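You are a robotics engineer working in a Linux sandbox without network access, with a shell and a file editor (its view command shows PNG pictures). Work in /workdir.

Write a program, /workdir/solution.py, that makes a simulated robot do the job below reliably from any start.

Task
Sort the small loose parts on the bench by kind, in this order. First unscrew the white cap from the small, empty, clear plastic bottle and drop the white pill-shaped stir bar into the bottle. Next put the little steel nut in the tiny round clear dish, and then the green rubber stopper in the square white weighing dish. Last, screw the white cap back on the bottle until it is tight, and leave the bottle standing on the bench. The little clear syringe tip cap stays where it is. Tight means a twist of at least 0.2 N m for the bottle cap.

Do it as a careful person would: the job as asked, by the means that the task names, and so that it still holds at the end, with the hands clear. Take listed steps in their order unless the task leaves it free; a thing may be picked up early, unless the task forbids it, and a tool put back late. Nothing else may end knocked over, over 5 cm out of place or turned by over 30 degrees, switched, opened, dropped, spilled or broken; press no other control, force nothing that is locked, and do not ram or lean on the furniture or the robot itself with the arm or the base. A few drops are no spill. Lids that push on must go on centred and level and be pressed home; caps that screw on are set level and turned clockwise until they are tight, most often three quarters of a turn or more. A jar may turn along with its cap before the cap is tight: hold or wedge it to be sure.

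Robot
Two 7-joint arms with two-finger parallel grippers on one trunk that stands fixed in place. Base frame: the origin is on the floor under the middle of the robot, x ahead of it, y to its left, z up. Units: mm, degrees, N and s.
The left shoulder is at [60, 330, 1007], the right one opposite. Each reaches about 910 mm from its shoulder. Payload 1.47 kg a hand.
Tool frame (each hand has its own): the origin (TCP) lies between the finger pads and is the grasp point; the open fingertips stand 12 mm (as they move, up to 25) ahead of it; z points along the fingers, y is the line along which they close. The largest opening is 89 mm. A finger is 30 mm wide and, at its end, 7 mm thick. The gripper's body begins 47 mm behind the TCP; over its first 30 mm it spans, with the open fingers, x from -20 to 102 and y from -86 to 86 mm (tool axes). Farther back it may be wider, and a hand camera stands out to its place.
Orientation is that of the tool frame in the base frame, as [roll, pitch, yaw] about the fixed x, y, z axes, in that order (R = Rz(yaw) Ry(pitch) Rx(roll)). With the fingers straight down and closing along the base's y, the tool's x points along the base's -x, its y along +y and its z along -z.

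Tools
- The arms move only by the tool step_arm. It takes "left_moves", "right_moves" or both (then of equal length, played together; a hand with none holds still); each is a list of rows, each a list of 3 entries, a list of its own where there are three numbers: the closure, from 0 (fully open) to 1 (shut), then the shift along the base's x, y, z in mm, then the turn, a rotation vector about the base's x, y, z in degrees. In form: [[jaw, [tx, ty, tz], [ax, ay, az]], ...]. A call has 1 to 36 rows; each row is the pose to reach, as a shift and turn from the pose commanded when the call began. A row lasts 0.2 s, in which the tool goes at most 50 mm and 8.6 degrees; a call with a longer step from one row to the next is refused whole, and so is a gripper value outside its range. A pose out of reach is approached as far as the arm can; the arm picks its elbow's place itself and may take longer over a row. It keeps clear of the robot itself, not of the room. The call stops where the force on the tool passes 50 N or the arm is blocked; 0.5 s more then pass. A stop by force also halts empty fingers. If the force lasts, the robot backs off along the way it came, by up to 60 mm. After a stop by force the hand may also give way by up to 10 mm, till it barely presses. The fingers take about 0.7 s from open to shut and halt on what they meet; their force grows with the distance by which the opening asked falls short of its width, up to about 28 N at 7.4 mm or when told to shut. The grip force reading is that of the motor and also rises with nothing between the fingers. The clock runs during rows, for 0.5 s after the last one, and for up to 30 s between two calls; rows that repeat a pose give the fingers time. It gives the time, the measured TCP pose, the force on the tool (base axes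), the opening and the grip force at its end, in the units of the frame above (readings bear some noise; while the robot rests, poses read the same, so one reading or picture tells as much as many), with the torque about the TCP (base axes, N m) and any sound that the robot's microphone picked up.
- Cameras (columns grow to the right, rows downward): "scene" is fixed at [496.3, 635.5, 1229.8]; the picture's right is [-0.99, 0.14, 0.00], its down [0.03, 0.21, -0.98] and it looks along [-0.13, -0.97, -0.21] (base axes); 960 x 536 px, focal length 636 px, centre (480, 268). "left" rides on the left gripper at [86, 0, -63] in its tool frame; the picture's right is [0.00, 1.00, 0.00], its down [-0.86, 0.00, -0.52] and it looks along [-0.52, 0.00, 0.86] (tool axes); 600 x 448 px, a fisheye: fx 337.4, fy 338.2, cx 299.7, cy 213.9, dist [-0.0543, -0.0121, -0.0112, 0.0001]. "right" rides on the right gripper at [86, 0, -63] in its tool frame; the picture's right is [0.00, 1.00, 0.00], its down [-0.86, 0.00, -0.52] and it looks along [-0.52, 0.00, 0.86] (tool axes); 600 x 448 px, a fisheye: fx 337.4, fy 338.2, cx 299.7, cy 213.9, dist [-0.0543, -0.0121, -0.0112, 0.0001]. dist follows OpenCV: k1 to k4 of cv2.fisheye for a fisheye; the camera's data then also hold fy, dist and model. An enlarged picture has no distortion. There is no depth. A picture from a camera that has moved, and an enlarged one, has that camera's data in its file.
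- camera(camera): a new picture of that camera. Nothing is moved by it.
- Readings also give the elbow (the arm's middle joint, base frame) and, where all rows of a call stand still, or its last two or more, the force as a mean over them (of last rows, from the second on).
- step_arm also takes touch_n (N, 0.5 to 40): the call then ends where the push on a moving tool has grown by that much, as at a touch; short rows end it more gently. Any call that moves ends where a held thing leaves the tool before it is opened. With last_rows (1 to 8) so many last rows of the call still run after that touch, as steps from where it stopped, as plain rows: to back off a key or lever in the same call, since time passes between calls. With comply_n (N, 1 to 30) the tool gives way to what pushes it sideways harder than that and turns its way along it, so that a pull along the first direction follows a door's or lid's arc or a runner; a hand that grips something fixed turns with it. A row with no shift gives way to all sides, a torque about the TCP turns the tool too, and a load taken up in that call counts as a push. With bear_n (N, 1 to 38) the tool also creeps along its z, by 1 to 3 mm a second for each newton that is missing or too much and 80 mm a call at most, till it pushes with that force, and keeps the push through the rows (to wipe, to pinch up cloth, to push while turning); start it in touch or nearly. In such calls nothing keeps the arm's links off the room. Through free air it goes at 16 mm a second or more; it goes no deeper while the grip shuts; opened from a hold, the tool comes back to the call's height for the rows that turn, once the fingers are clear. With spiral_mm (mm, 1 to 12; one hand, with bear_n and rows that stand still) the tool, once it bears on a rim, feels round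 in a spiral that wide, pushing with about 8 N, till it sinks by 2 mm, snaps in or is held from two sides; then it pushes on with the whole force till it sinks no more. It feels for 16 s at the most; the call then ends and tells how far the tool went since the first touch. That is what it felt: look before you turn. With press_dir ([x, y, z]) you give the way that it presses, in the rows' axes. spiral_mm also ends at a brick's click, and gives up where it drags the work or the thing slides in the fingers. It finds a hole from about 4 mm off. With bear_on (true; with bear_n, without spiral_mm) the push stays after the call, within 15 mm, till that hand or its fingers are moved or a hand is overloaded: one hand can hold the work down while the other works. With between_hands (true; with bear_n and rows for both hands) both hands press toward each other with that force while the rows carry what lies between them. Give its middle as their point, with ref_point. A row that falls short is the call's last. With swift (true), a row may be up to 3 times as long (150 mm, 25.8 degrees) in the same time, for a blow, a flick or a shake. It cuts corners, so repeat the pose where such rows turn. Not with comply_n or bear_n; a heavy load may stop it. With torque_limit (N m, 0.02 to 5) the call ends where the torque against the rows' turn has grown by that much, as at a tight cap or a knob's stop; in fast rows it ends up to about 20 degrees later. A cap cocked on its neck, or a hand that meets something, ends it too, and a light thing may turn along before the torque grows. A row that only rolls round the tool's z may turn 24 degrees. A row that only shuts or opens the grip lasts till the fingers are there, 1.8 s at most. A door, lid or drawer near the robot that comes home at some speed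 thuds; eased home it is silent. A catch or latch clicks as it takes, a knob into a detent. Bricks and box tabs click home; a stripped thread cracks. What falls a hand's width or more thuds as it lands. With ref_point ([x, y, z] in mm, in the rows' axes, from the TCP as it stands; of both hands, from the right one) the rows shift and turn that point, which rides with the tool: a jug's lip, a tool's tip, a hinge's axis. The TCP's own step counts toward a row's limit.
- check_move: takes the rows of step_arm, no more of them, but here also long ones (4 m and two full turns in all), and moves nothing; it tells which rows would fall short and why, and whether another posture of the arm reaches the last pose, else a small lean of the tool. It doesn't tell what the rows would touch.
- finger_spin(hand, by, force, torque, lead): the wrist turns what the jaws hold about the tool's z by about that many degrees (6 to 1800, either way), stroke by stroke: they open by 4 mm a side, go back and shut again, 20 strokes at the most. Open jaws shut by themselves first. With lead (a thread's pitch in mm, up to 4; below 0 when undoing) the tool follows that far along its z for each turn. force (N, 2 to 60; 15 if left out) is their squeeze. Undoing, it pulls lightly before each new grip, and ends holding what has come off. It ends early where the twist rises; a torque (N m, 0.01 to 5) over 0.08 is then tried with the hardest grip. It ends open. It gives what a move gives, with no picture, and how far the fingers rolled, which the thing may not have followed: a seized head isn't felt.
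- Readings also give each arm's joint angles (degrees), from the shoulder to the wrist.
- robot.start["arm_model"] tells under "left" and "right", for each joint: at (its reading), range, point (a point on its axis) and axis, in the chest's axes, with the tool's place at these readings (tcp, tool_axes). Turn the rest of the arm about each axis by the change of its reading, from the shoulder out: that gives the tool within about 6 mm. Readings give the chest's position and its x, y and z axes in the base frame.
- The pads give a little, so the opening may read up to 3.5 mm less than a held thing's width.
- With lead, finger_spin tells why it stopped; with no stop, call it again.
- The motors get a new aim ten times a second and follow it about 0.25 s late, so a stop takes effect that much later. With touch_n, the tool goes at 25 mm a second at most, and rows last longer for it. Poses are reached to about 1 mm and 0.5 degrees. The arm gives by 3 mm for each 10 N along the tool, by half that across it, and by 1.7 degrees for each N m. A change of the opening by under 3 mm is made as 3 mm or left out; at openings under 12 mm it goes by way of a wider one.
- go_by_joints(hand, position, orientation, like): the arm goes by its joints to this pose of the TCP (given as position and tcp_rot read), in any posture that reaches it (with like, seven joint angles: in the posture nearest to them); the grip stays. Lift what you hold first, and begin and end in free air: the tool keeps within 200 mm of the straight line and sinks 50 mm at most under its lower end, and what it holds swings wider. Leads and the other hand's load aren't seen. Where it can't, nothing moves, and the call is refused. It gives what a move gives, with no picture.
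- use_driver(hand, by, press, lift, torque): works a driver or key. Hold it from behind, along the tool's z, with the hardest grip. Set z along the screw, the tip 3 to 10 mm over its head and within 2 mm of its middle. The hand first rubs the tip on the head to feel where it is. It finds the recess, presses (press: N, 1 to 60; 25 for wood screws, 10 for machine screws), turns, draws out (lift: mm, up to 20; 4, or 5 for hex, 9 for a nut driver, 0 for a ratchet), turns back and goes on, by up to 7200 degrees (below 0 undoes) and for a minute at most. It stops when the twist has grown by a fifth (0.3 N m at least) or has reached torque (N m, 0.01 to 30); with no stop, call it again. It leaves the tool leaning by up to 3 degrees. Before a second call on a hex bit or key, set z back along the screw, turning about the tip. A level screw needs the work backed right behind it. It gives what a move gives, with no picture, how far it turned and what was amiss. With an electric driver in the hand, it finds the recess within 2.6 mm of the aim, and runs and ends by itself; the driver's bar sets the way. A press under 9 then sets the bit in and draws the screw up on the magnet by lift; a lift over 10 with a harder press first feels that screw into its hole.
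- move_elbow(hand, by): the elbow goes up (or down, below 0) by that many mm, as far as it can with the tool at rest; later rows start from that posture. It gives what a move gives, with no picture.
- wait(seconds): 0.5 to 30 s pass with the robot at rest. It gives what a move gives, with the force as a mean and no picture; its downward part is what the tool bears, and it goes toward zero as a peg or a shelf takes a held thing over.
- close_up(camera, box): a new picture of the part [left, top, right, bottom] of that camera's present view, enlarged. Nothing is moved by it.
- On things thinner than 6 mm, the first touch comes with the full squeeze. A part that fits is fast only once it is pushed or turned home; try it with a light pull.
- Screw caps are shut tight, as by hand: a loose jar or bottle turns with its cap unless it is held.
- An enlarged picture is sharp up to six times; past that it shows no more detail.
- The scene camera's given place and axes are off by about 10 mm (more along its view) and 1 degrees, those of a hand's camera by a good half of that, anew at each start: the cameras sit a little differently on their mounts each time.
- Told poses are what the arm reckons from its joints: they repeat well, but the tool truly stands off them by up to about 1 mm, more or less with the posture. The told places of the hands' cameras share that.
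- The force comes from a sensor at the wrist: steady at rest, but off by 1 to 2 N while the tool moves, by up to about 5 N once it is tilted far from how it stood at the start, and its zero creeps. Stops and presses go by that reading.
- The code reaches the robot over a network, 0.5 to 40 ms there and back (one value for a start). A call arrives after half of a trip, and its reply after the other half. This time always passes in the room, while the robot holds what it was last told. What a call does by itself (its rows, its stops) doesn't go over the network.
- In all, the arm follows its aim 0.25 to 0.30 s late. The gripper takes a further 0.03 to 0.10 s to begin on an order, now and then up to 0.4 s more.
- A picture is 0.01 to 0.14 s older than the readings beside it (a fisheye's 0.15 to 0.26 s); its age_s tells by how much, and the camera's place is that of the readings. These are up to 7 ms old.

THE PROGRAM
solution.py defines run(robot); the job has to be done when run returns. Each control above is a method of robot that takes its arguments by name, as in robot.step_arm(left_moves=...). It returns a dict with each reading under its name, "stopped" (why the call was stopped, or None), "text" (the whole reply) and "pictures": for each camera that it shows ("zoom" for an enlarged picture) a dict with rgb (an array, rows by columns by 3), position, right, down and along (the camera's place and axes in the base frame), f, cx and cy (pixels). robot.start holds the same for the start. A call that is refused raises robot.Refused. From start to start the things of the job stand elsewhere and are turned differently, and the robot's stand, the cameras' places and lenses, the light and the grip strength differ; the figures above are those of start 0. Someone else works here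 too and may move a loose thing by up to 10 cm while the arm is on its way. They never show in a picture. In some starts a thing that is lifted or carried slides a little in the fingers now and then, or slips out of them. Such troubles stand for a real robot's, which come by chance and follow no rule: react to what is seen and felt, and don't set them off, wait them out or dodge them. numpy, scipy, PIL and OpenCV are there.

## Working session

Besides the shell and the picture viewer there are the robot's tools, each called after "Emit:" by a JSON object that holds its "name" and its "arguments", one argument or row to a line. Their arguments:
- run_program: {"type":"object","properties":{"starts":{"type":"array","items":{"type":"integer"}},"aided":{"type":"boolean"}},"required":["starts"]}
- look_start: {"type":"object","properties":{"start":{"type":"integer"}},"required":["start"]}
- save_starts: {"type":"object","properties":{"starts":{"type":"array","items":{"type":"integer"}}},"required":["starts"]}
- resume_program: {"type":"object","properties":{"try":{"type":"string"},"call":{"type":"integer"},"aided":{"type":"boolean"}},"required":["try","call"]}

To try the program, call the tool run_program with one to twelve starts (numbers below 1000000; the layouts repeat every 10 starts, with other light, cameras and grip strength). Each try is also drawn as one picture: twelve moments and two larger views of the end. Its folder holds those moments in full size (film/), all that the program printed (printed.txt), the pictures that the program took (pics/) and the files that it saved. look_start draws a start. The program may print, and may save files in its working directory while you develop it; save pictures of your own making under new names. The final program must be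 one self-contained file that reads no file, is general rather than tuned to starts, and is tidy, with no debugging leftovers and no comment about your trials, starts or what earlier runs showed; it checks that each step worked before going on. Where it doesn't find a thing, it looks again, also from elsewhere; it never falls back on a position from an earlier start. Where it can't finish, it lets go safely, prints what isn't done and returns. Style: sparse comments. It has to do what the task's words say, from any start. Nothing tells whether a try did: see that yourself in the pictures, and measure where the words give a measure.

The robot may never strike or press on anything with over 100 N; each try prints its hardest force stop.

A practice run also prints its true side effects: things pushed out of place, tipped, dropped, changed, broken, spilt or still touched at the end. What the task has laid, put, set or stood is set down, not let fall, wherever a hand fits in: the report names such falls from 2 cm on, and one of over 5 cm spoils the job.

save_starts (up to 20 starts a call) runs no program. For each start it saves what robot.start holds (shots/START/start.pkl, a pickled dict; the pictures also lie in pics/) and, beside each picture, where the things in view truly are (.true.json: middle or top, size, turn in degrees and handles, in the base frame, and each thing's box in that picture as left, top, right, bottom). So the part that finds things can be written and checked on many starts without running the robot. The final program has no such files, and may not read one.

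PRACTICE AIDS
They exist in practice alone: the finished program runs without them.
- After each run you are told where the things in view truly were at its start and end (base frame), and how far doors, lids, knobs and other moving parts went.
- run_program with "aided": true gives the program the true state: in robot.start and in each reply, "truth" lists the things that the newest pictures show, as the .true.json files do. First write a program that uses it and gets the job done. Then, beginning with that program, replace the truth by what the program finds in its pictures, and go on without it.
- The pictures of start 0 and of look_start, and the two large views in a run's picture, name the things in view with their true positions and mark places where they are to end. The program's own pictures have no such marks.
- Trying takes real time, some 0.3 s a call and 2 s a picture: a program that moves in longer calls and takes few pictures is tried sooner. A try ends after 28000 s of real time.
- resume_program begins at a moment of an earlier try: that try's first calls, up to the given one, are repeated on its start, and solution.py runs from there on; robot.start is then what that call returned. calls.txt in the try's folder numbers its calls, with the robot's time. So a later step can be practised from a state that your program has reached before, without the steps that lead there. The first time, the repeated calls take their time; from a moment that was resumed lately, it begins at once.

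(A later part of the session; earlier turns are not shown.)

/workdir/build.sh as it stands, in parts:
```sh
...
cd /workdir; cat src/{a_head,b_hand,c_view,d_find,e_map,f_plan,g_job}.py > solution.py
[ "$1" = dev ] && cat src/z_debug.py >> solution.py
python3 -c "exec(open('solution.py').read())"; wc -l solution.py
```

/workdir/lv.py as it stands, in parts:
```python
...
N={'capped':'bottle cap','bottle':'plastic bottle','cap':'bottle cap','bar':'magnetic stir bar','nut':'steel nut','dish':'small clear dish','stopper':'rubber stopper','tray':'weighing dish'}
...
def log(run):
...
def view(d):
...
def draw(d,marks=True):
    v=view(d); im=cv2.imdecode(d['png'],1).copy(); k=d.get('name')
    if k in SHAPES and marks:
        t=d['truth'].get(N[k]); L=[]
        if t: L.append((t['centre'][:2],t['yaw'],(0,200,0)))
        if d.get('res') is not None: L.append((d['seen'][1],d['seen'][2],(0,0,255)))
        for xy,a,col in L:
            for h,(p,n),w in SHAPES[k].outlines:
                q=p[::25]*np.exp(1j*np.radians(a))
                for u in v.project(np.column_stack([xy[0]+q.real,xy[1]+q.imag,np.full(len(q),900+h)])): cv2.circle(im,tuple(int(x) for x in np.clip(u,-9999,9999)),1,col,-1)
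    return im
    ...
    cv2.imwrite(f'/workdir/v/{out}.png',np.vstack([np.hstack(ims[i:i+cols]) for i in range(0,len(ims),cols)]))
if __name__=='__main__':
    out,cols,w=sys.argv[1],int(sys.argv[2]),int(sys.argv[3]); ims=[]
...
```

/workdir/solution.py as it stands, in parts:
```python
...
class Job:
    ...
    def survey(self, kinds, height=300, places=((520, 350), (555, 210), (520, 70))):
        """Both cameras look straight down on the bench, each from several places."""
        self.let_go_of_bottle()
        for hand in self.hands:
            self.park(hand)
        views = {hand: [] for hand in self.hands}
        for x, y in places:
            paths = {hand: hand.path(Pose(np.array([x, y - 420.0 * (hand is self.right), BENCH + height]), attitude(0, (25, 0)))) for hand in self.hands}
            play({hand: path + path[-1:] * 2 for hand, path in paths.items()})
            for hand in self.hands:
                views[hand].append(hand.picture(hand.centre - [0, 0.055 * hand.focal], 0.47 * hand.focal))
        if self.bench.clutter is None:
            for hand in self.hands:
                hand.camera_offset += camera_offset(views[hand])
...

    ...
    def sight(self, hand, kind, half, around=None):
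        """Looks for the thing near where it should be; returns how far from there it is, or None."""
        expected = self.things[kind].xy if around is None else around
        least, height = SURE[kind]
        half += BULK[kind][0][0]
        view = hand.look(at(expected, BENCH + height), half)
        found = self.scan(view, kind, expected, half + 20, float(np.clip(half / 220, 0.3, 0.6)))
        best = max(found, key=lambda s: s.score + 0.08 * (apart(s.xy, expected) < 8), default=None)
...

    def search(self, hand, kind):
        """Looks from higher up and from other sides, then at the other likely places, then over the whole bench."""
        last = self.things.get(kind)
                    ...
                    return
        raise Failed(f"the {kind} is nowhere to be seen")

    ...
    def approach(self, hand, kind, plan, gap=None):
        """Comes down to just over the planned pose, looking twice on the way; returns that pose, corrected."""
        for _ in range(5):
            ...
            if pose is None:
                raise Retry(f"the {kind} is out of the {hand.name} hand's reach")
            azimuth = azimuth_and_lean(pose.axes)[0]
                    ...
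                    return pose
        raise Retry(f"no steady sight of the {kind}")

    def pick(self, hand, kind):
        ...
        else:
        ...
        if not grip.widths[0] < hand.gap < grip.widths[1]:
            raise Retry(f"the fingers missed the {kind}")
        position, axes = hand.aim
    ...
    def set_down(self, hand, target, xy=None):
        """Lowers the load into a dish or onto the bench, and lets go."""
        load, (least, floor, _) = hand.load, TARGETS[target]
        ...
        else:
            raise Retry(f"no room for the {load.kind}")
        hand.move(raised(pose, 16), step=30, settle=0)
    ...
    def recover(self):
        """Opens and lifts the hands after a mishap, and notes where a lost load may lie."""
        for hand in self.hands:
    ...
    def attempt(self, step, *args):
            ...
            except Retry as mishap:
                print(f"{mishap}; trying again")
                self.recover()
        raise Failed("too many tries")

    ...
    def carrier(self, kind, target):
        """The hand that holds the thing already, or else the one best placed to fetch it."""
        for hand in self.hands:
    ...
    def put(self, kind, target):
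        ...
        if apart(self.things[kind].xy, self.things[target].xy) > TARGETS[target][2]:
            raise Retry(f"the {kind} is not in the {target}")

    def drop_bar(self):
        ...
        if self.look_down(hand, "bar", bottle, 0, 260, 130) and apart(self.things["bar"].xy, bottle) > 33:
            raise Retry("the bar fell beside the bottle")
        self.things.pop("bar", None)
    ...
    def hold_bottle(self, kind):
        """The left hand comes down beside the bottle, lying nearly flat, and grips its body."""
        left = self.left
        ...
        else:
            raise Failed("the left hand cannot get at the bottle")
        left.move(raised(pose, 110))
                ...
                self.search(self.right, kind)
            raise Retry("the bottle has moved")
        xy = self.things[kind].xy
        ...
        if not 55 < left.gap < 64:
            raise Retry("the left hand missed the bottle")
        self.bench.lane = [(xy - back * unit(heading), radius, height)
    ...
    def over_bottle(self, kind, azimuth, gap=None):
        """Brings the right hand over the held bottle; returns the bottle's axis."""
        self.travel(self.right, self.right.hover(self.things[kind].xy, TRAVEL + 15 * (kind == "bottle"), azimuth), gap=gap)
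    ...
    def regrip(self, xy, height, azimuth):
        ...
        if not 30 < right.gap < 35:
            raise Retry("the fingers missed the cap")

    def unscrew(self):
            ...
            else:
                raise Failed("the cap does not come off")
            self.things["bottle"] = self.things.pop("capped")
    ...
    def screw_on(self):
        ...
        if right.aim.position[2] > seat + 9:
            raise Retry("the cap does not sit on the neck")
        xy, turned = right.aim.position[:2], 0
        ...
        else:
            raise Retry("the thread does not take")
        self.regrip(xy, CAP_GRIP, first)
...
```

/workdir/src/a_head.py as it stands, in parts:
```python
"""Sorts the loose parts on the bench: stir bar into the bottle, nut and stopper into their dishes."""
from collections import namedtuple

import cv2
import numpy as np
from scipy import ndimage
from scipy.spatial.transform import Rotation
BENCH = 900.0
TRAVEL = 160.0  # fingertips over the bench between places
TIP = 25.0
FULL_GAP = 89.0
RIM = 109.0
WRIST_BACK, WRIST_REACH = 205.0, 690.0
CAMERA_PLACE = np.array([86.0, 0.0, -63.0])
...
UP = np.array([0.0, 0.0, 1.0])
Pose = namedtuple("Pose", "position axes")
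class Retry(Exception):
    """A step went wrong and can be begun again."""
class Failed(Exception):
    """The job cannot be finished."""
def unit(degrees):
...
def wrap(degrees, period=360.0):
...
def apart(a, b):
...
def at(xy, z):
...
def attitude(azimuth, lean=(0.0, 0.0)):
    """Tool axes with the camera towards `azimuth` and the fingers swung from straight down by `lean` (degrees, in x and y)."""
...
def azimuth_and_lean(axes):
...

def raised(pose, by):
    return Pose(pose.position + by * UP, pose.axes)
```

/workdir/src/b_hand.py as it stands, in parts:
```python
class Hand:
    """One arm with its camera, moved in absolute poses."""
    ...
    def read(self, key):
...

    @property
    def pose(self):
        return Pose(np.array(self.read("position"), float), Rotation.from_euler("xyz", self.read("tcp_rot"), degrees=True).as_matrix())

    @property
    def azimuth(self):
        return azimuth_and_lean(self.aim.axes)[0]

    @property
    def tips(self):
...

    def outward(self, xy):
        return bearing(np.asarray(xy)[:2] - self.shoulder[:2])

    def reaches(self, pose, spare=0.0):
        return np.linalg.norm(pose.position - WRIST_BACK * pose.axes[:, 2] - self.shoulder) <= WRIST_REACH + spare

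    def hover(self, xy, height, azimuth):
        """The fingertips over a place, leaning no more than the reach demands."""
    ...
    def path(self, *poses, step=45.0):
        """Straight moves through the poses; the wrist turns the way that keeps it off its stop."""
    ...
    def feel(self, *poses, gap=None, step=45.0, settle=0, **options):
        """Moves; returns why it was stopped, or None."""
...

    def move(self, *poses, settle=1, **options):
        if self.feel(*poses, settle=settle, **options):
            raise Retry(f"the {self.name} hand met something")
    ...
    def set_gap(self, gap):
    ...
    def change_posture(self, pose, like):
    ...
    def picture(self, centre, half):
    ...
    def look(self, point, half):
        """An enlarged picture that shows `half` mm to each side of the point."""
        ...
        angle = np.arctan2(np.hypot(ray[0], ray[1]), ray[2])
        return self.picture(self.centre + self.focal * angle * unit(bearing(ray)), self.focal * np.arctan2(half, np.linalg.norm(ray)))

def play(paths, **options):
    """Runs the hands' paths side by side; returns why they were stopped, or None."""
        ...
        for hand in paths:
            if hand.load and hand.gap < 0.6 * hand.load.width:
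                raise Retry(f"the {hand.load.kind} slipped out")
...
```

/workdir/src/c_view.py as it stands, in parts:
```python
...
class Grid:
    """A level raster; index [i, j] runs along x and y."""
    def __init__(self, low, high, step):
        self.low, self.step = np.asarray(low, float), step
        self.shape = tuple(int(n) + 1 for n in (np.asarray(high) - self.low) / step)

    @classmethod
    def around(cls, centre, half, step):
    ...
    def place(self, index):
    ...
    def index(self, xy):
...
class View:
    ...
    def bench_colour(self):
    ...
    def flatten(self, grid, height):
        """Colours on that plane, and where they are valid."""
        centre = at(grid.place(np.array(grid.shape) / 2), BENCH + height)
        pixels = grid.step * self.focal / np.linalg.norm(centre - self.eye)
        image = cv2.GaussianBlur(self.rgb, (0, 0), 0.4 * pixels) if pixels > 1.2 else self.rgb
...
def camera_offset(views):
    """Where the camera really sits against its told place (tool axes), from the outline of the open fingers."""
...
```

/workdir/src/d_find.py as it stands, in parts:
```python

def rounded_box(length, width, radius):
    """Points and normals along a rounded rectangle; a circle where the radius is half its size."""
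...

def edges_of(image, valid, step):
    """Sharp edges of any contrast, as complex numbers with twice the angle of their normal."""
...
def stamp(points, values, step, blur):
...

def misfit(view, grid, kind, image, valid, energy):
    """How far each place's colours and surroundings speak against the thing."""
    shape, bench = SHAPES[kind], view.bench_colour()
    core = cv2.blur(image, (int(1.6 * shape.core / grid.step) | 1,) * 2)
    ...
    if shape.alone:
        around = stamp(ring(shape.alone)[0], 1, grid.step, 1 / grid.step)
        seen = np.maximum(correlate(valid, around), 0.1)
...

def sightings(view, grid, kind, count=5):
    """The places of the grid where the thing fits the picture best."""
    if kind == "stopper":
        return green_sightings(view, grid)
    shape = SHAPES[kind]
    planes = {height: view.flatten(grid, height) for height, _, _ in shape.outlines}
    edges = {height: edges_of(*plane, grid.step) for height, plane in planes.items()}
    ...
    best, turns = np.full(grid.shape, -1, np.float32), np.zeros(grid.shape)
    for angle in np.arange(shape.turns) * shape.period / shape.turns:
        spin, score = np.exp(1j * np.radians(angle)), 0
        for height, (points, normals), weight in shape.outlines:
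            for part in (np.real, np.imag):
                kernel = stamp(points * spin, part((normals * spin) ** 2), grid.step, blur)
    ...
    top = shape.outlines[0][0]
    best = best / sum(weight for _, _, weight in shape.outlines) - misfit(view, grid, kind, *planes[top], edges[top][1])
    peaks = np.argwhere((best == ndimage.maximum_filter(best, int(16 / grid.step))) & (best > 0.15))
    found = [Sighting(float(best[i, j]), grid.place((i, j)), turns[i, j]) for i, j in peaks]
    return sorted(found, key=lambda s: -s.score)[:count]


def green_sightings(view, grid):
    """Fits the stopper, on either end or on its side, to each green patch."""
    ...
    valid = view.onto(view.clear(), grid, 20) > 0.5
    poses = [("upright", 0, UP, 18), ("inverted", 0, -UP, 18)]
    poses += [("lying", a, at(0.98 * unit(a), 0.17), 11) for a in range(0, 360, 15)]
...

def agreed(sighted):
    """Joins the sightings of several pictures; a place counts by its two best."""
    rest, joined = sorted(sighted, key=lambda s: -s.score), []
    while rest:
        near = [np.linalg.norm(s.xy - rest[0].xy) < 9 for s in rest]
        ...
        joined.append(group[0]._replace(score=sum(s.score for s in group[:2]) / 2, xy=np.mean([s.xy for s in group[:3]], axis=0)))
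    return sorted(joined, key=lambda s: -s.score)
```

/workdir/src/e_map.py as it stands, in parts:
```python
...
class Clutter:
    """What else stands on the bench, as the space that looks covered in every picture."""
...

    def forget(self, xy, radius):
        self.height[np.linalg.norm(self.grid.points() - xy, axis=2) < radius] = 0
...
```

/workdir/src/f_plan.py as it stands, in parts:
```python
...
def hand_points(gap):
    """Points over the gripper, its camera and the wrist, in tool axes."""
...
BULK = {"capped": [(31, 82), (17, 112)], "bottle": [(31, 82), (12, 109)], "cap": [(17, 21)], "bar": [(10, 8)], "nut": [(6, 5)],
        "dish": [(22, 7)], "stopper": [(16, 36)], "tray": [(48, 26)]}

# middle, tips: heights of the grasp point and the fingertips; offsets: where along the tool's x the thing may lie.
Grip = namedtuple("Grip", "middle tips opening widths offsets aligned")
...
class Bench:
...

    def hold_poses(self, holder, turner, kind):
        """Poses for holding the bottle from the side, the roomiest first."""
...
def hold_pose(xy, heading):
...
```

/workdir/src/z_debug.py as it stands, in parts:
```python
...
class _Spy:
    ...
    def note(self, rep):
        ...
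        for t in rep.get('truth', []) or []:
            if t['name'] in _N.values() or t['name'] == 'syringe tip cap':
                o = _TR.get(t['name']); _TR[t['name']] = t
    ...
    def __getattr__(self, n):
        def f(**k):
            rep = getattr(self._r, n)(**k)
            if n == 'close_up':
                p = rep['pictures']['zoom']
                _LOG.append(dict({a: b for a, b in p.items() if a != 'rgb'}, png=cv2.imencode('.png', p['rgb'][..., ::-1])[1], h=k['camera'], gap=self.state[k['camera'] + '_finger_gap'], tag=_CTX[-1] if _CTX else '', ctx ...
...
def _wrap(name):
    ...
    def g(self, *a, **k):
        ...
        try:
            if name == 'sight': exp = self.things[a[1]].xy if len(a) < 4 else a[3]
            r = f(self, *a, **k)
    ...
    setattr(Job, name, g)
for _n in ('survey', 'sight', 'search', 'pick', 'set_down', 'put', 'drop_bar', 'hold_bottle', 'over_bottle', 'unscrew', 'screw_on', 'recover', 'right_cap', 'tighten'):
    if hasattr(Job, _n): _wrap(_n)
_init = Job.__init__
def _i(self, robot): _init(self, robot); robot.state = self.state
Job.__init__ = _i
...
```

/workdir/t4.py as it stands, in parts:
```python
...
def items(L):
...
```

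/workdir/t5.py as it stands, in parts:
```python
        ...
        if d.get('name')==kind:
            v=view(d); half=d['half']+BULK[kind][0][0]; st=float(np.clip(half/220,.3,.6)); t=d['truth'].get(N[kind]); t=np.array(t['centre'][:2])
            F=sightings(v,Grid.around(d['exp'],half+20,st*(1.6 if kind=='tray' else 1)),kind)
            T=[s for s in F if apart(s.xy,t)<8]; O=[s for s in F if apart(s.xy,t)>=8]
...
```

View /workdir/v/a.png

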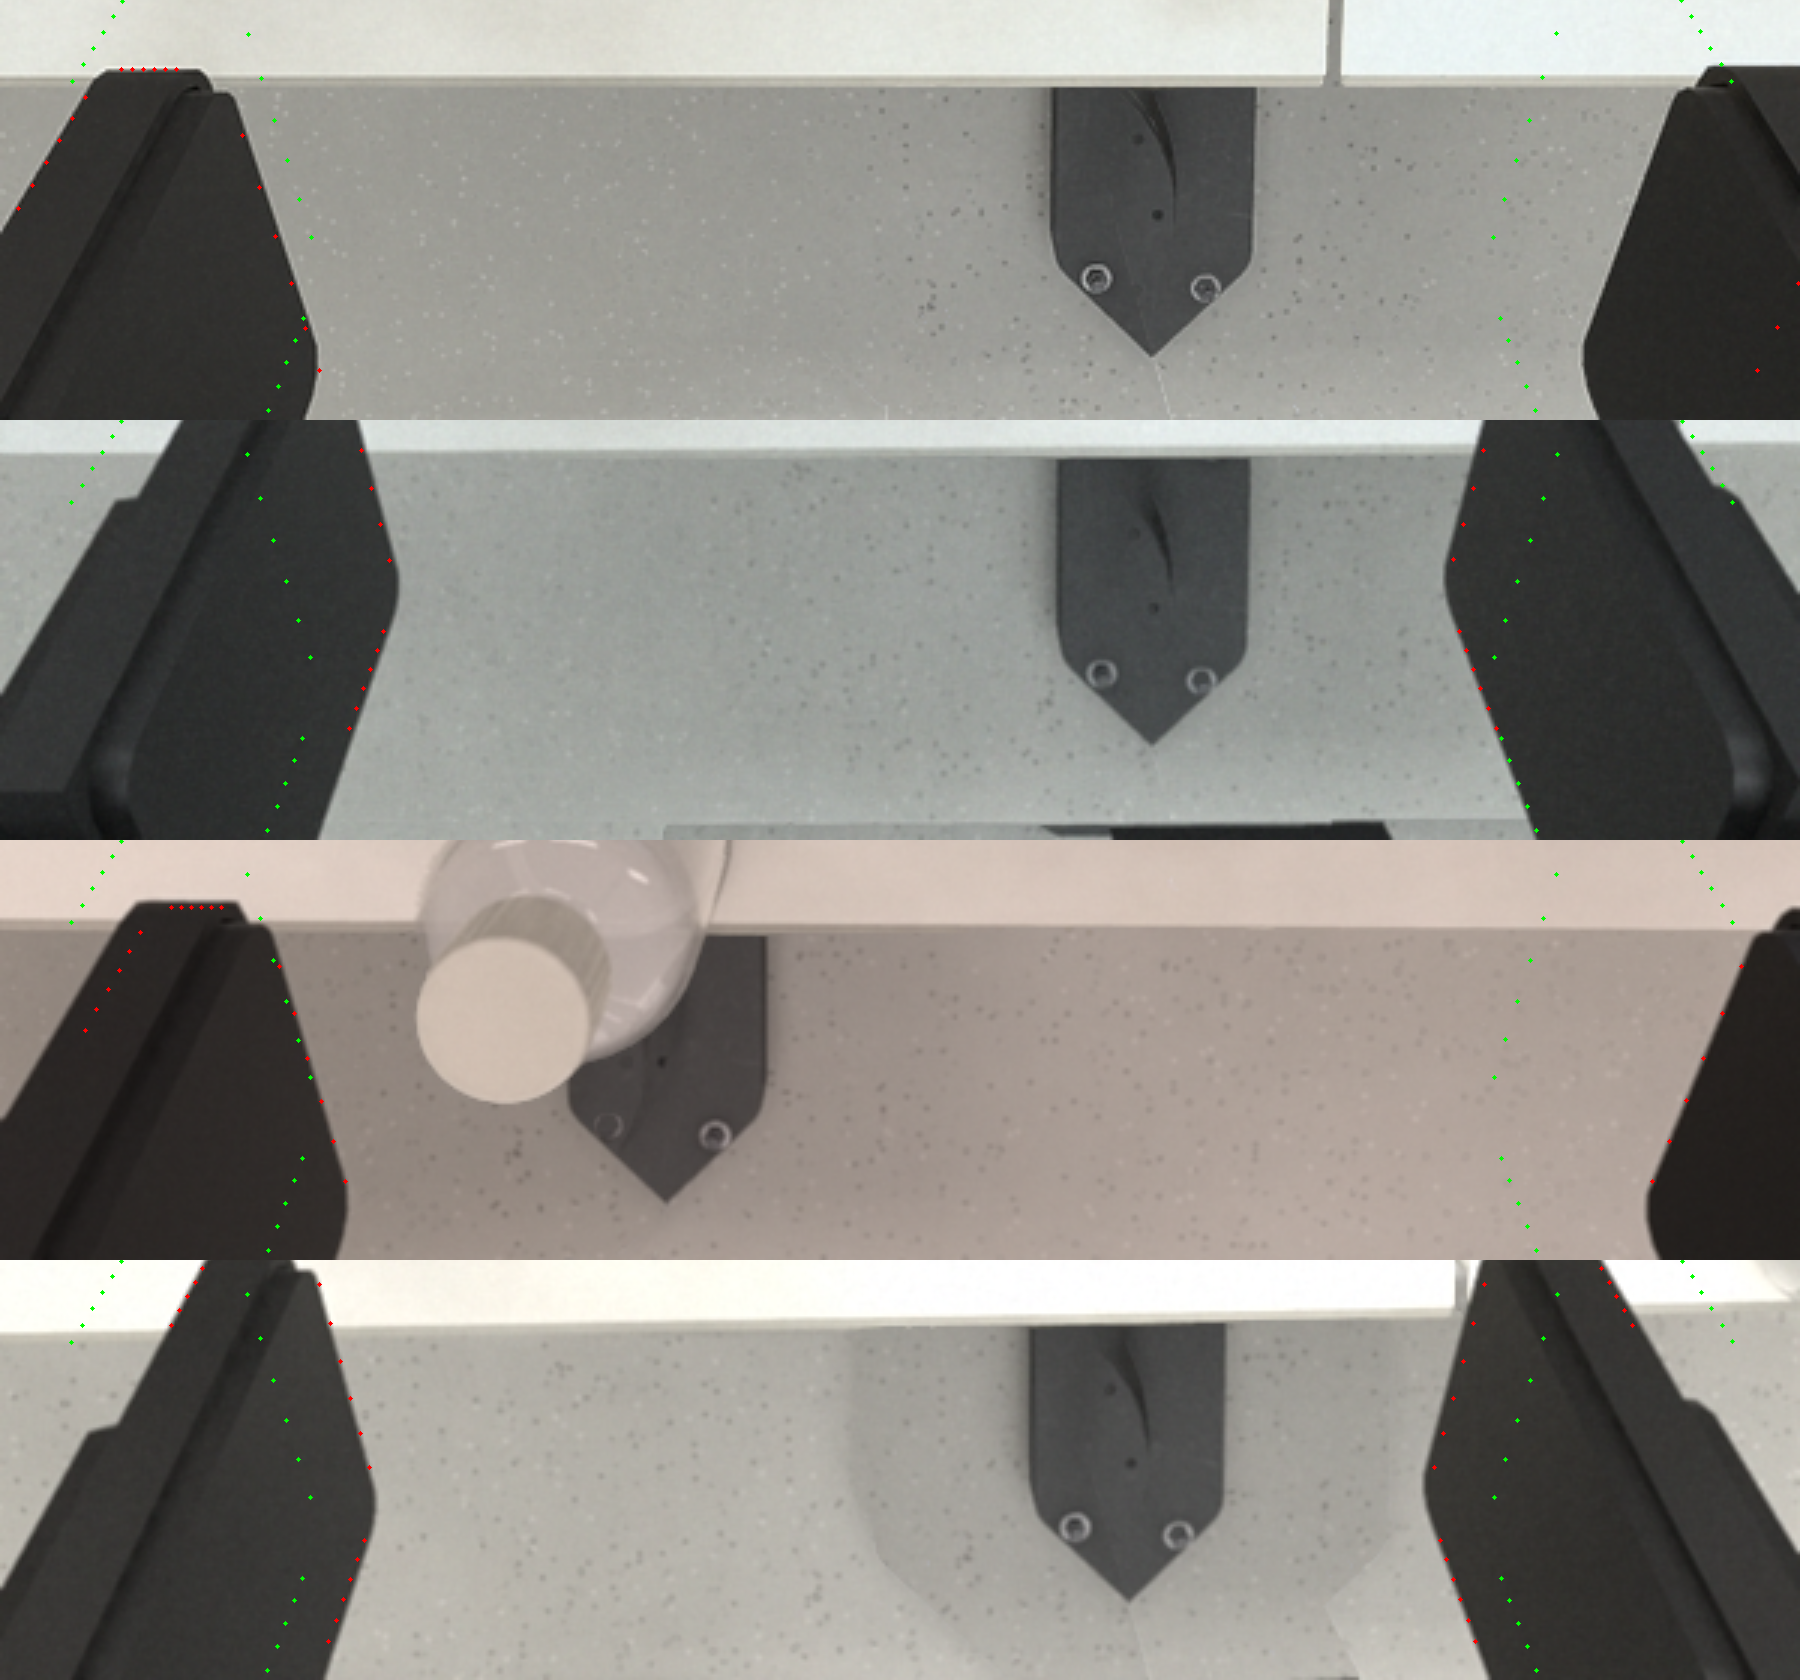

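```bash
cd /workdir; cat > t7.py <<'E'
from lv import *
import glob
for r in sorted(sum([glob.glob('runs/'+g+'*') for g in sys.argv[1:]],[])):
    r=r[5:]
    for h in('left','right'):
        o=[];hi=[]
        for i,d in enumerate(log(r)['views']):
            if d['h']==h and d.get('res') is not None and d['half'] in(30,110,12,45):
                v=view(d); t=np.array(d['truth'][N[d['name']]]['centre'][:2]); e=d['seen'][1]-t; az=azimuth_and_lean(v.axes)[0]
                if np.linalg.norm(e)<15: (hi if d['half']==110 else o).append((d['name'],e@unit(az),e@unit(az-90)))
        if o: print(r[9:],h[0],'hi %.1f %.1f |'%tuple(np.mean([x[1:] for x in hi] or [[0,0]],0)),' '.join(f'{n[:3]} {a:.1f},{b:.1f}' for n,a,b in o[:8]))
E
python3 t7.py 013_start0 014
```

```text
0 l hi -0.1 1.0 | nut 1.6,0.4 dis 0.3,0.6 nut -1.3,0.1
0 r hi -0.8 -0.2 | cap -1.6,0.4 bar 2.9,-0.1 bot -1.0,-1.5 sto 2.3,-0.8 tra 2.7,-1.0 sto -2.1,-0.2 cap 2.6,-0.1 bot 0.1,-0.7
101 l hi 0.0 1.7 | bar -1.8,0.4 nut 1.0,1.0 dis 2.0,0.9 nut -2.2,1.4
101 r hi 2.0 0.5 | cap 0.1,0.2 sto 2.3,0.0 tra 2.1,0.1 sto -0.5,0.5 cap 2.6,0.3 bot -0.2,-0.9
102 l hi -0.4 -0.8 | nut 0.4,-0.6 dis 0.4,1.0 nut -2.1,-0.3
102 r hi -0.9 -1.0 | cap -0.5,-1.8 bar -2.4,0.2 sto 0.7,0.3 tra 0.7,-0.6 sto -2.7,-0.5 cap 0.4,-0.1 bot -0.2,-1.8
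103 l hi 0.1 -3.1 | bar -2.2,-1.4 nut 1.0,-1.2 dis 2.4,-1.7 nut -2.2,-1.8
103 r hi 0.3 -0.7 | cap 0.1,0.5 sto 0.9,0.2 tra 1.6,-0.6 sto -2.4,-0.6 cap 0.7,-1.0 bot -1.9,-0.6
104 l hi -4.3 -6.5 | bar 0.9,-6.7 nut -0.5,-5.8 dis -3.4,-5.4 nut -3.6,-5.0
104 r hi -0.7 -0.9 | cap 1.7,0.0 sto 1.2,-0.3 tra 1.9,-1.4 sto -2.6,-0.7 cap 0.7,0.2 bot 0.1,-0.4
105 l hi -0.5 -0.2 | nut 0.4,-0.2 dis 1.4,0.3 nut -1.5,-0.3
105 r hi 1.2 -1.5 | cap -1.9,-0.1 bar -2.9,-1.1 sto 2.2,-0.7 tra 1.5,-1.1 sto -1.2,-1.1 cap 0.3,-1.2 bot -1.3,-0.5
106 r hi -0.1 -2.8 | cap 0.9,0.3 bar 0.0,-0.8 bar -2.1,-1.2 bar 3.9,-0.9 bar 2.6,-1.0 bar 3.2,-1.3 bar 3.0,-1.5
107 l hi 0.2 1.5 | bar 4.3,1.2
107 r hi 1.7 0.3 | cap 0.6,-0.6 nut 1.9,-0.5 dis 1.0,-0.3 nut -1.0,-0.4 sto 3.3,-0.4 tra 2.9,0.0 sto -1.0,0.1 cap 2.3,-0.5
108 l hi 0.8 -1.4 | nut 1.0,-1.0
108 r hi -2.4 -2.1 | cap -0.2,-1.6 bar -3.1,-0.7
109 l hi 1.4 0.6 | nut 1.7,-0.5
109 r hi -0.9 3.2 | cap 1.6,0.3 bar 3.0,0.6
```

```bash
cd /workdir; cat > t8.py <<'E'
from lv import *
import glob
def survey(r):
    D=log(r)['views']; off={}
    for d in D:
        if 'off' in d: off.setdefault(d['h'],np.array(d['off']))
    S=[d for d in D if d['tag']=='survey' and d['ctx'].count('/')==0]
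    V=[]
    for d in S:
        v=view(d); v.offset=off.get(d['h'],np.zeros(3)); V.append(v)
    return V
if __name__=='__main__':
  ims=[]
  for r in sys.argv[1:]:
    r=r.replace('_','_start'); V=survey(r); C=Clutter(V); T=log(r)['views'][5]['truth']
    im=cv2.applyColorMap(np.clip(C.height*1.9,0,255).astype(np.uint8),cv2.COLORMAP_JET); im[C.height==0]=255
    im=cv2.resize(im,None,fx=3,fy=3,interpolation=cv2.INTER_NEAREST)
    for k,t in T.items(): cv2.circle(im,tuple(int(3*x+1) for x in C.grid.index(np.array(t['centre']))[::-1]),6,(0,0,0) if 'tip' not in k else (255,0,255),1)
    ims.append(im[::-1,::-1][:380])
    i=C.grid.index(np.array(T['syringe tip cap']['centre'])).round().astype(int); print(r,C.height[i[0]-2:i[0]+3,i[1]-2:i[1]+3].max(),T['syringe tip cap']['size'])
  cv2.imwrite('v/a.png',np.vstack([np.hstack(ims[i:i+2]) for i in range(0,len(ims),2)]))
E
python3 t8.py 013_0 014_101 014_103 014_105 014_106 014_109
```

```text
013_start0 24.0 [12.0, 12.0, 16.0]
014_start101 32.0 [12.0, 12.0, 16.0]
014_start103 16.0 [12.0, 12.0, 16.0]
014_start105 24.0 [12.0, 12.0, 16.0]
014_start106 32.0 [12.0, 12.0, 16.0]
014_start109 24.0 [12.0, 12.0, 16.0]
```

View /workdir/v/a.png

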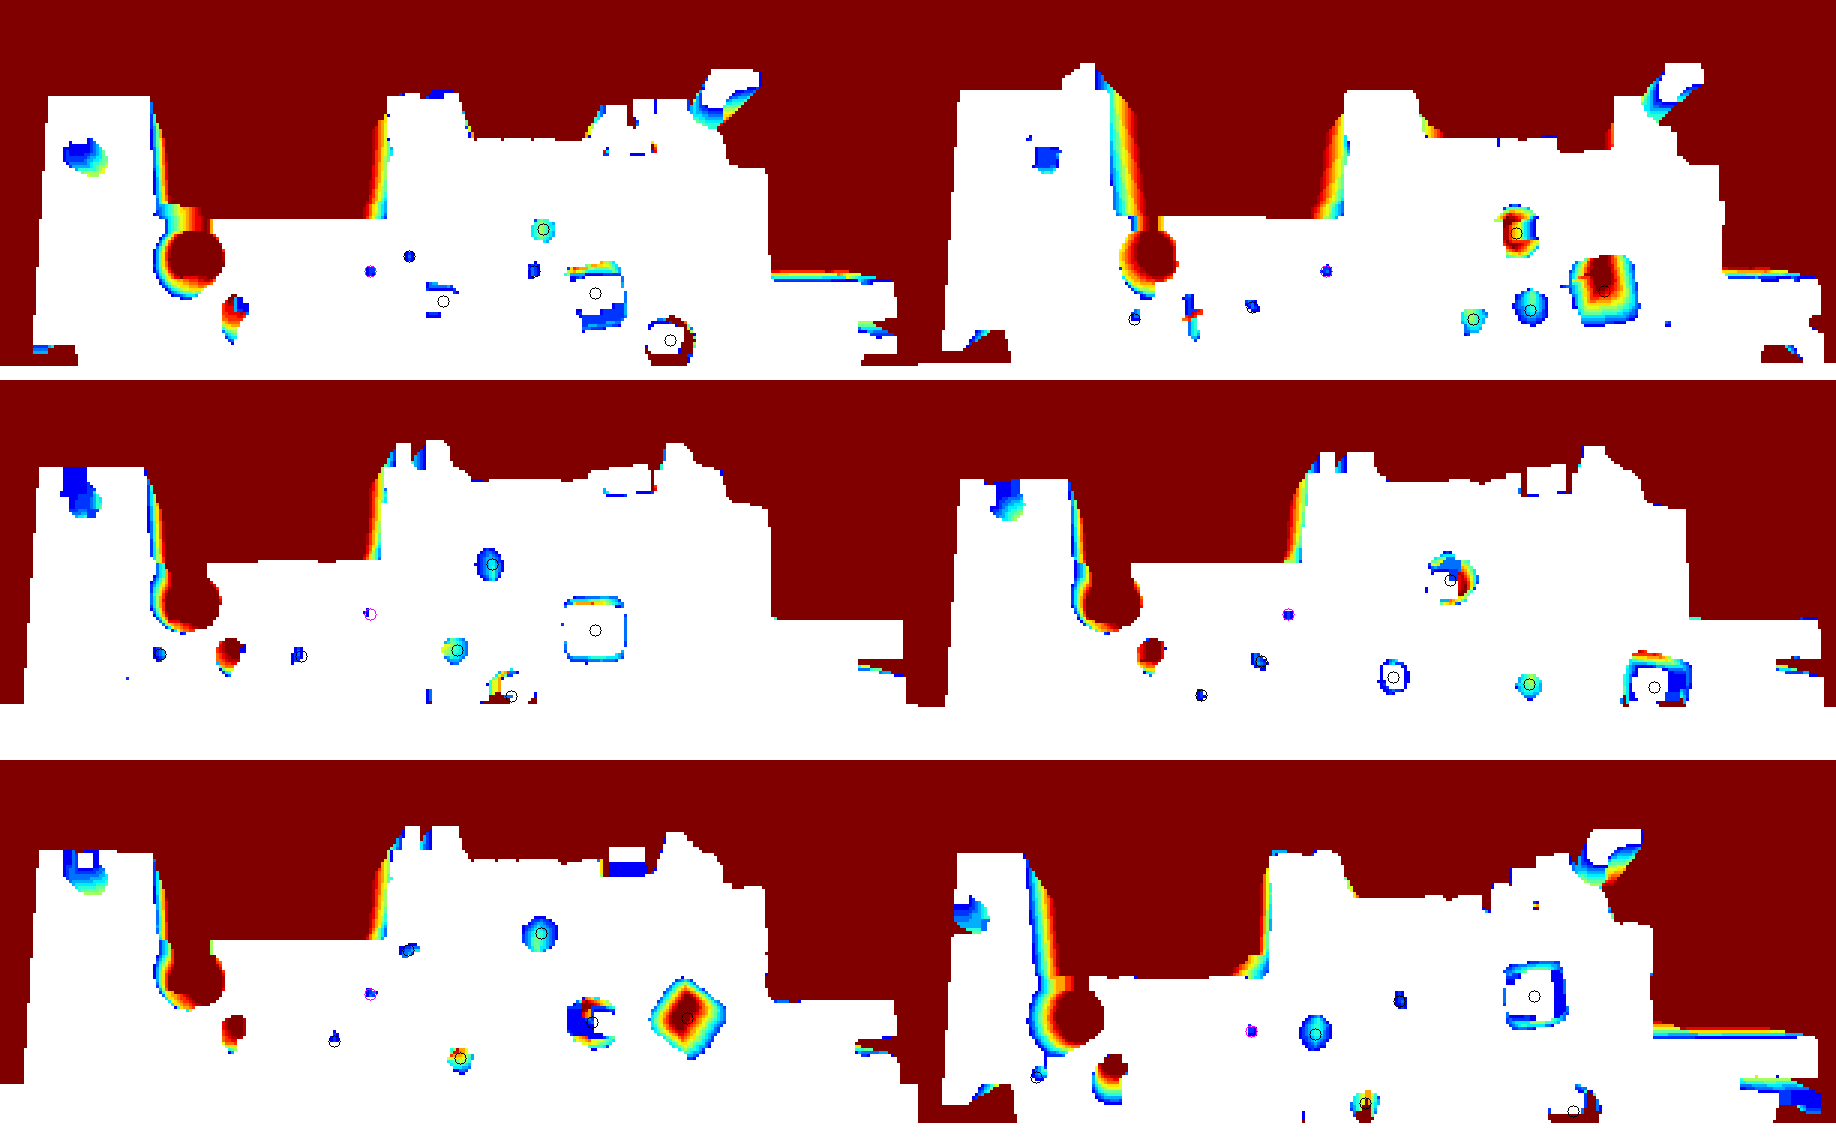

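```bash
cd /workdir; cp -r src src_v1; python3 - <<'E'
def sub(p,*pairs):
    s=open(p).read()
    for a,b in pairs:
        assert s.count(a)==1,(p,a,s.count(a)); s=s.replace(a,b)
    open(p,'w').write(s)
sub('src/a_head.py',('from collections import namedtuple\n','from collections import namedtuple\nfrom contextlib import suppress\nfrom functools import partial\nfrom itertools import product\n'),
 ('205.0, 690.0','205.0, 695.0'),
 ('''def raised(pose, by):
    return Pose(pose.position + by * UP, pose.axes)
''','''def raised(pose, by):
    return Pose(pose.position + by * UP, pose.axes)


def tips_of(pose):
    return pose.position + TIP * pose.axes[:, 2]
'''))
sub('src/b_hand.py',('''    @property
    def tips(self):
        return self.aim.position + TIP * self.aim.axes[:, 2]

''',''),
('''    def reaches(self, pose, spare=0.0):
        return np.linalg.norm(pose.position - WRIST_BACK * pose.axes[:, 2] - self.shoulder) <= WRIST_REACH + spare
''','''    def reaches(self, pose):
        return np.linalg.norm(pose.position - WRIST_BACK * pose.axes[:, 2] - self.shoulder) <= WRIST_REACH
'''),
('''        return self.picture(self.centre + self.focal * angle''','''        self.robot.wait(seconds=0.5)  # pictures are older than the readings
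        return self.picture(self.centre + self.focal * angle'''),
('''    def move(self, *poses, settle=1, **options):
        if self.feel(*poses, settle=settle, **options):''','''    def move(self, *poses, **options):
        if self.feel(*poses, **options):'''))
s=open('src/d_find.py').read()
a=s.index('def rounded_box'); b=s.index('def edges_of')
s=s[:a]+'''NORMALS = np.exp(1j * np.radians(np.arange(1, 362, 2.0)))


def evenly(corners):
    """Evenly spaced points and their normals along a closed line, as complex numbers."""
    run = np.r_[0, np.cumsum(np.abs(np.diff(corners)))]
    points = np.interp(np.linspace(0, run[-1], 600, endpoint=False), run, corners)
    tangents = np.roll(points, -1) - np.roll(points, 1)
    return points, -1j * tangents / np.abs(tangents)


def square(side, radius, _slope=0):
    return evenly((np.sign(NORMALS.real) + 1j * np.sign(NORMALS.imag)) * (side / 2 - radius) + radius * NORMALS)


def ring(radius):
    return partial(square, 2 * radius, radius)


def roller(length, radius, slope):
    """The outline of a cylinder lying along x, seen along a ray that shifts by `slope` for each unit of height."""
    across, upward = NORMALS.imag, (NORMALS * np.conj(slope)).real
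    return evenly(np.sign(NORMALS.real) * length / 2 + radius * (1j * across + slope * upward) / np.hypot(across, upward))


# outlines: (height over the bench, outline, weight); core: radius of the solid middle; alone: radius of the bare bench around it.
Shape = namedtuple("Shape", "outlines core alone turns", defaults=(0, (0,)))
SHAPES = {
    ("capped", "upright"): Shape([(111.5, ring(16.4), 1.0), (90.5, ring(16.5), 0.4), (64, ring(30.4), 0.7)], 12),
    ("bottle", "upright"): Shape([(110, ring(10.5), 1.0), (84, ring(12), 0.5), (64, ring(30.4), 1.0), (66, ring(27.7), 0.6)], 8),
    ("cap", "upright"): Shape([(20.5, ring(16.3), 1.0), (0, ring(16.5), 0.4)], 12),
    ("cap", "inverted"): Shape([(21, ring(16.3), 1.0), (21, ring(13.5), 1.0), (0, ring(16.5), 0.4)], 12),
    ("cap", "lying"): Shape([(16.5, partial(roller, 21, 16.4), 1.0)], 8, 28, range(0, 180, 5)),
    ("bar", "lying"): Shape([(4, partial(roller, 18.3, 4.1), 1.0)], 3, 15, range(0, 180, 10)),
    ("nut", "upright"): Shape([(4, ring(5.8), 1.0), (5, ring(2.7), 0.5)], 2.2, 12),
    ("nut", "lying"): Shape([(5.5, partial(roller, 5, 5.8), 1.0)], 2, 13, range(0, 180, 15)),
    ("dish", "upright"): Shape([(7, ring(21.3), 1.0), (1, ring(21), 0.7)], 16),
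    ("tray", "upright"): Shape([(26, partial(square, 74, 12), 1.0)], 30, 0, range(0, 90, 4)),
}
Sighting = namedtuple("Sighting", "score xy turn pose", defaults=(0.0, "upright"))


'''+s[b:]
open('src/d_find.py','w').write(s)
sub('src/d_find.py',('def misfit(view, grid, kind, image, valid, energy):','def misfit(view, grid, kind, shape, image, valid, energy):'),
('    shape, bench = SHAPES[kind], view.bench_colour()','    bench = view.bench_colour()'),
('stamp(ring(shape.alone)[0], 1,','stamp(shape.alone * NORMALS, 1,'),
('''def sightings(view, grid, kind, count=5):
    """The places of the grid where the thing fits the picture best."""
    if kind == "stopper":
        return green_sightings(view, grid)
    shape = SHAPES[kind]
''','''def sightings(view, grid, kind, tumbled=True):
    """The places of the grid where the thing fits the picture best, in its usual pose or in any."""
    if kind == "stopper":
        return green_sightings(view, grid)
    poses = [pose for name, pose in SHAPES if name == kind]
    found = [s for pose in poses[:None if tumbled else 1] for s in outline_sightings(view, grid, kind, pose)]
    return sorted(found, key=lambda s: -s.score)[:5]


def outline_sightings(view, grid, kind, pose):
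    shape, ray = SHAPES[kind, pose], at(grid.centre, BENCH) - view.eye
'''),
('for angle in np.arange(shape.turns) * shape.period / shape.turns:','for angle in shape.turns:'),
('''        for height, (points, normals), weight in shape.outlines:
''','''        for height, outline, weight in shape.outlines:
            points, normals = outline(complex(*ray[:2]) / ray[2] / spin)
'''),
('sum(weight for _, _, weight in shape.outlines) - misfit(view, grid, kind, *planes','sum(max(0, weight) for _, _, weight in shape.outlines) - misfit(view, grid, kind, shape, *planes'),
('''    found = [Sighting(float(best[i, j]), grid.place((i, j)), turns[i, j]) for i, j in peaks]
    return sorted(found, key=lambda s: -s.score)[:count]
''','''    return [Sighting(float(best[i, j]), grid.place((i, j)), turns[i, j], pose) for i, j in peaks]
'''))
sub('src/c_view.py',('''for n in (np.asarray(high) - self.low) / step)
''','''for n in (np.asarray(high) - self.low) / step)
        self.centre = (self.low + high) / 2
'''),('''        centre = at(grid.place(np.array(grid.shape) / 2), BENCH + height)
        pixels = grid.step * self.focal / np.linalg.norm(centre - self.eye)''','''        pixels = grid.step * self.focal / np.linalg.norm(at(grid.centre, BENCH + height) - self.eye)'''))
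sub('src/e_map.py',('''    def forget(self''','''    def stands_at(self, xy):
        return self.room(at(xy, BENCH)[None])[0] < 1

    def forget(self'''))
s=open('src/f_plan.py').read()
a=s.index('# middle, tips:')
s=s[:a]+'''# middle, tips: heights of the grasp point and the fingertips; offsets: where along the tool's x the thing may lie;
# turn: of the tool against a lying thing's axis; roll: the most sideways lean; flips: it is to be set down a quarter turn over.
Grip = namedtuple("Grip", "middle tips opening widths offsets turn roll flips", defaults=(None, 12, False))
GRIPS = {
    ("bar", "lying"): Grip(4, 0, 24, (6, 10), (-12,), 0, 9),
    ("nut", "upright"): Grip(2.5, 0, 26, (3, 14), (0, -9, 9), None, 3),
    ("nut", "lying"): Grip(5.5, 0, 26, (3, 14), (0, -9, 9), 90, 6),
    ("stopper", "upright"): Grip(30, 20, 44, (18, 29), (0,)),
    ("stopper", "inverted"): Grip(28, 17, 42, (12, 29), (0,)),
    ("stopper", "lying"): Grip(12, 3, 44, (12, 29), (0,), 0),
    ("cap", "upright"): Grip(14, 6, 50, (30, 35), (0,)),
    ("cap", "inverted"): Grip(14, 1.5, 50, (30, 35), (-2,), None, 0, True),
    ("cap", "lying"): Grip(16.5, 1.5, 50, (30, 35), (-6,), 0, 0, True),
}
PITCHES, FLIP_PITCH = range(-20, 33, 4), -28

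# middle, up, along: the thing's grasp point and axes in the tool frame; under: how far it reaches below that point.
Load = namedtuple("Load", "kind width middle up along under")
Plan = namedtuple("Plan", "cost pose")


def least_height(axes, opening, floor):
    """The TCP's height at which the lowest corner of the fingers is `floor` over the bench."""
    return BENCH + floor + np.abs(axes[2]) @ [15, opening / 2 + 7, TIP]


class Bench:
    """What is believed to stand where, and the poses that keep clear of it."""

    def __init__(self):
        self.things, self.clutter, self.lane = {}, None, []

    def room(self, points, ignore=()):
        room = self.clutter.room(points)
        bulks = [(seen.xy, *b) for kind, seen in self.things.items() if kind not in ignore for b in BULK[kind]]
        for xy, radius, height in bulks + self.lane:
            beside = np.maximum(0, np.linalg.norm(points[..., :2] - xy, axis=-1) - radius)
            room = np.minimum(room, np.hypot(beside, np.maximum(0, points[..., 2] - BENCH - height)))
        return room

    def crowding(self, pose, points, ignore):
        """0 for a pose with room to spare, over 1 for one that would touch something."""
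        tight = np.maximum(0, 1 - self.room(pose.position + points @ pose.axes.T, ignore) / 22) ** 2
        return tight.max() + 0.03 * tight.sum()

    def best_pose(self, hand, xy, opening, ignore, attitudes, plans_for):
        """The easiest and roomiest plan in reach; `attitudes` holds (azimuth, pitch, roll), `plans_for` takes tool axes."""
        outward, points, options = hand.outward(xy), hand_points(opening), []
        for azimuth, pitch, roll in attitudes:
            lean, inward = pitch * unit(azimuth) + roll * unit(azimuth + 90), abs(wrap(azimuth - outward))
            if inward < 145 and lean @ unit(outward) > -13:
                effort = 0.006 * abs(pitch) + 0.004 * max(0, -pitch) + 0.004 * abs(roll) ** 2 + 0.02 * abs(roll)
                options.append((effort + 0.0004 * abs(wrap(azimuth - hand.azimuth)) + 0.0006 * max(0, inward - 90), azimuth, lean))
        best = Plan(np.inf, None)
        for effort, azimuth, lean in sorted(options, key=lambda option: option[0]):
            if effort > best.cost:
                break
            for price, pose in plans_for(attitude(azimuth, lean)):
                if effort + price < best.cost and hand.reaches(pose):
                    best = min(best, Plan(effort + price + self.crowding(pose, points, ignore), pose), key=lambda plan: plan.cost)
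        return best

    def grasp(self, hand, kind, near=None):
        """The pose to grip the thing from, with about the azimuth `near` if that is given."""
        seen = self.things[kind]
        grip = GRIPS[kind, seen.pose]

        def plans_for(axes):
            height = least_height(axes, grip.opening, grip.tips)
            for x in grip.offsets:
                depth = (BENCH + grip.middle - height - x * axes[2, 0]) / axes[2, 2]
                shallow = max(0, depth - TIP + 0.7 * (grip.middle - grip.tips)) * (not grip.flips)
                yield Plan(0.3 * shallow + 0.005 * abs(x - grip.offsets[0]), Pose(at(seen.xy - (axes @ [x, 0, depth])[:2], height), axes))

        if grip.turn is None:
            azimuths = range(0, 360, 10) if near is None else [near]
        else:
            azimuths = [a for a in seen.turn + grip.turn + np.array([0, 180]) if near is None or abs(wrap(a - near)) < 90]
        attitudes = product(azimuths, [FLIP_PITCH] if grip.flips else PITCHES, range(-grip.roll, grip.roll + 1, 3))
        return self.best_pose(hand, seen.xy, grip.opening, [kind], attitudes, plans_for)

    def release(self, hand, xy, floor, tips, ignore, near=None):
        """The pose that stands the load on a floor of that height, as far as the fingertips' least height allows."""
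        load = hand.load

        def plans_for(axes):
            middle, tilt = axes @ load.middle, np.degrees(np.arccos(min(1, axes[2] @ load.up)))
            height = max(least_height(axes, load.width + 9, tips), BENCH + floor + load.under - middle[2])
            yield Plan((0.1 if load.kind in ("cap", "stopper") else 0.003) * tilt, Pose(at(xy - middle[:2], height), axes))

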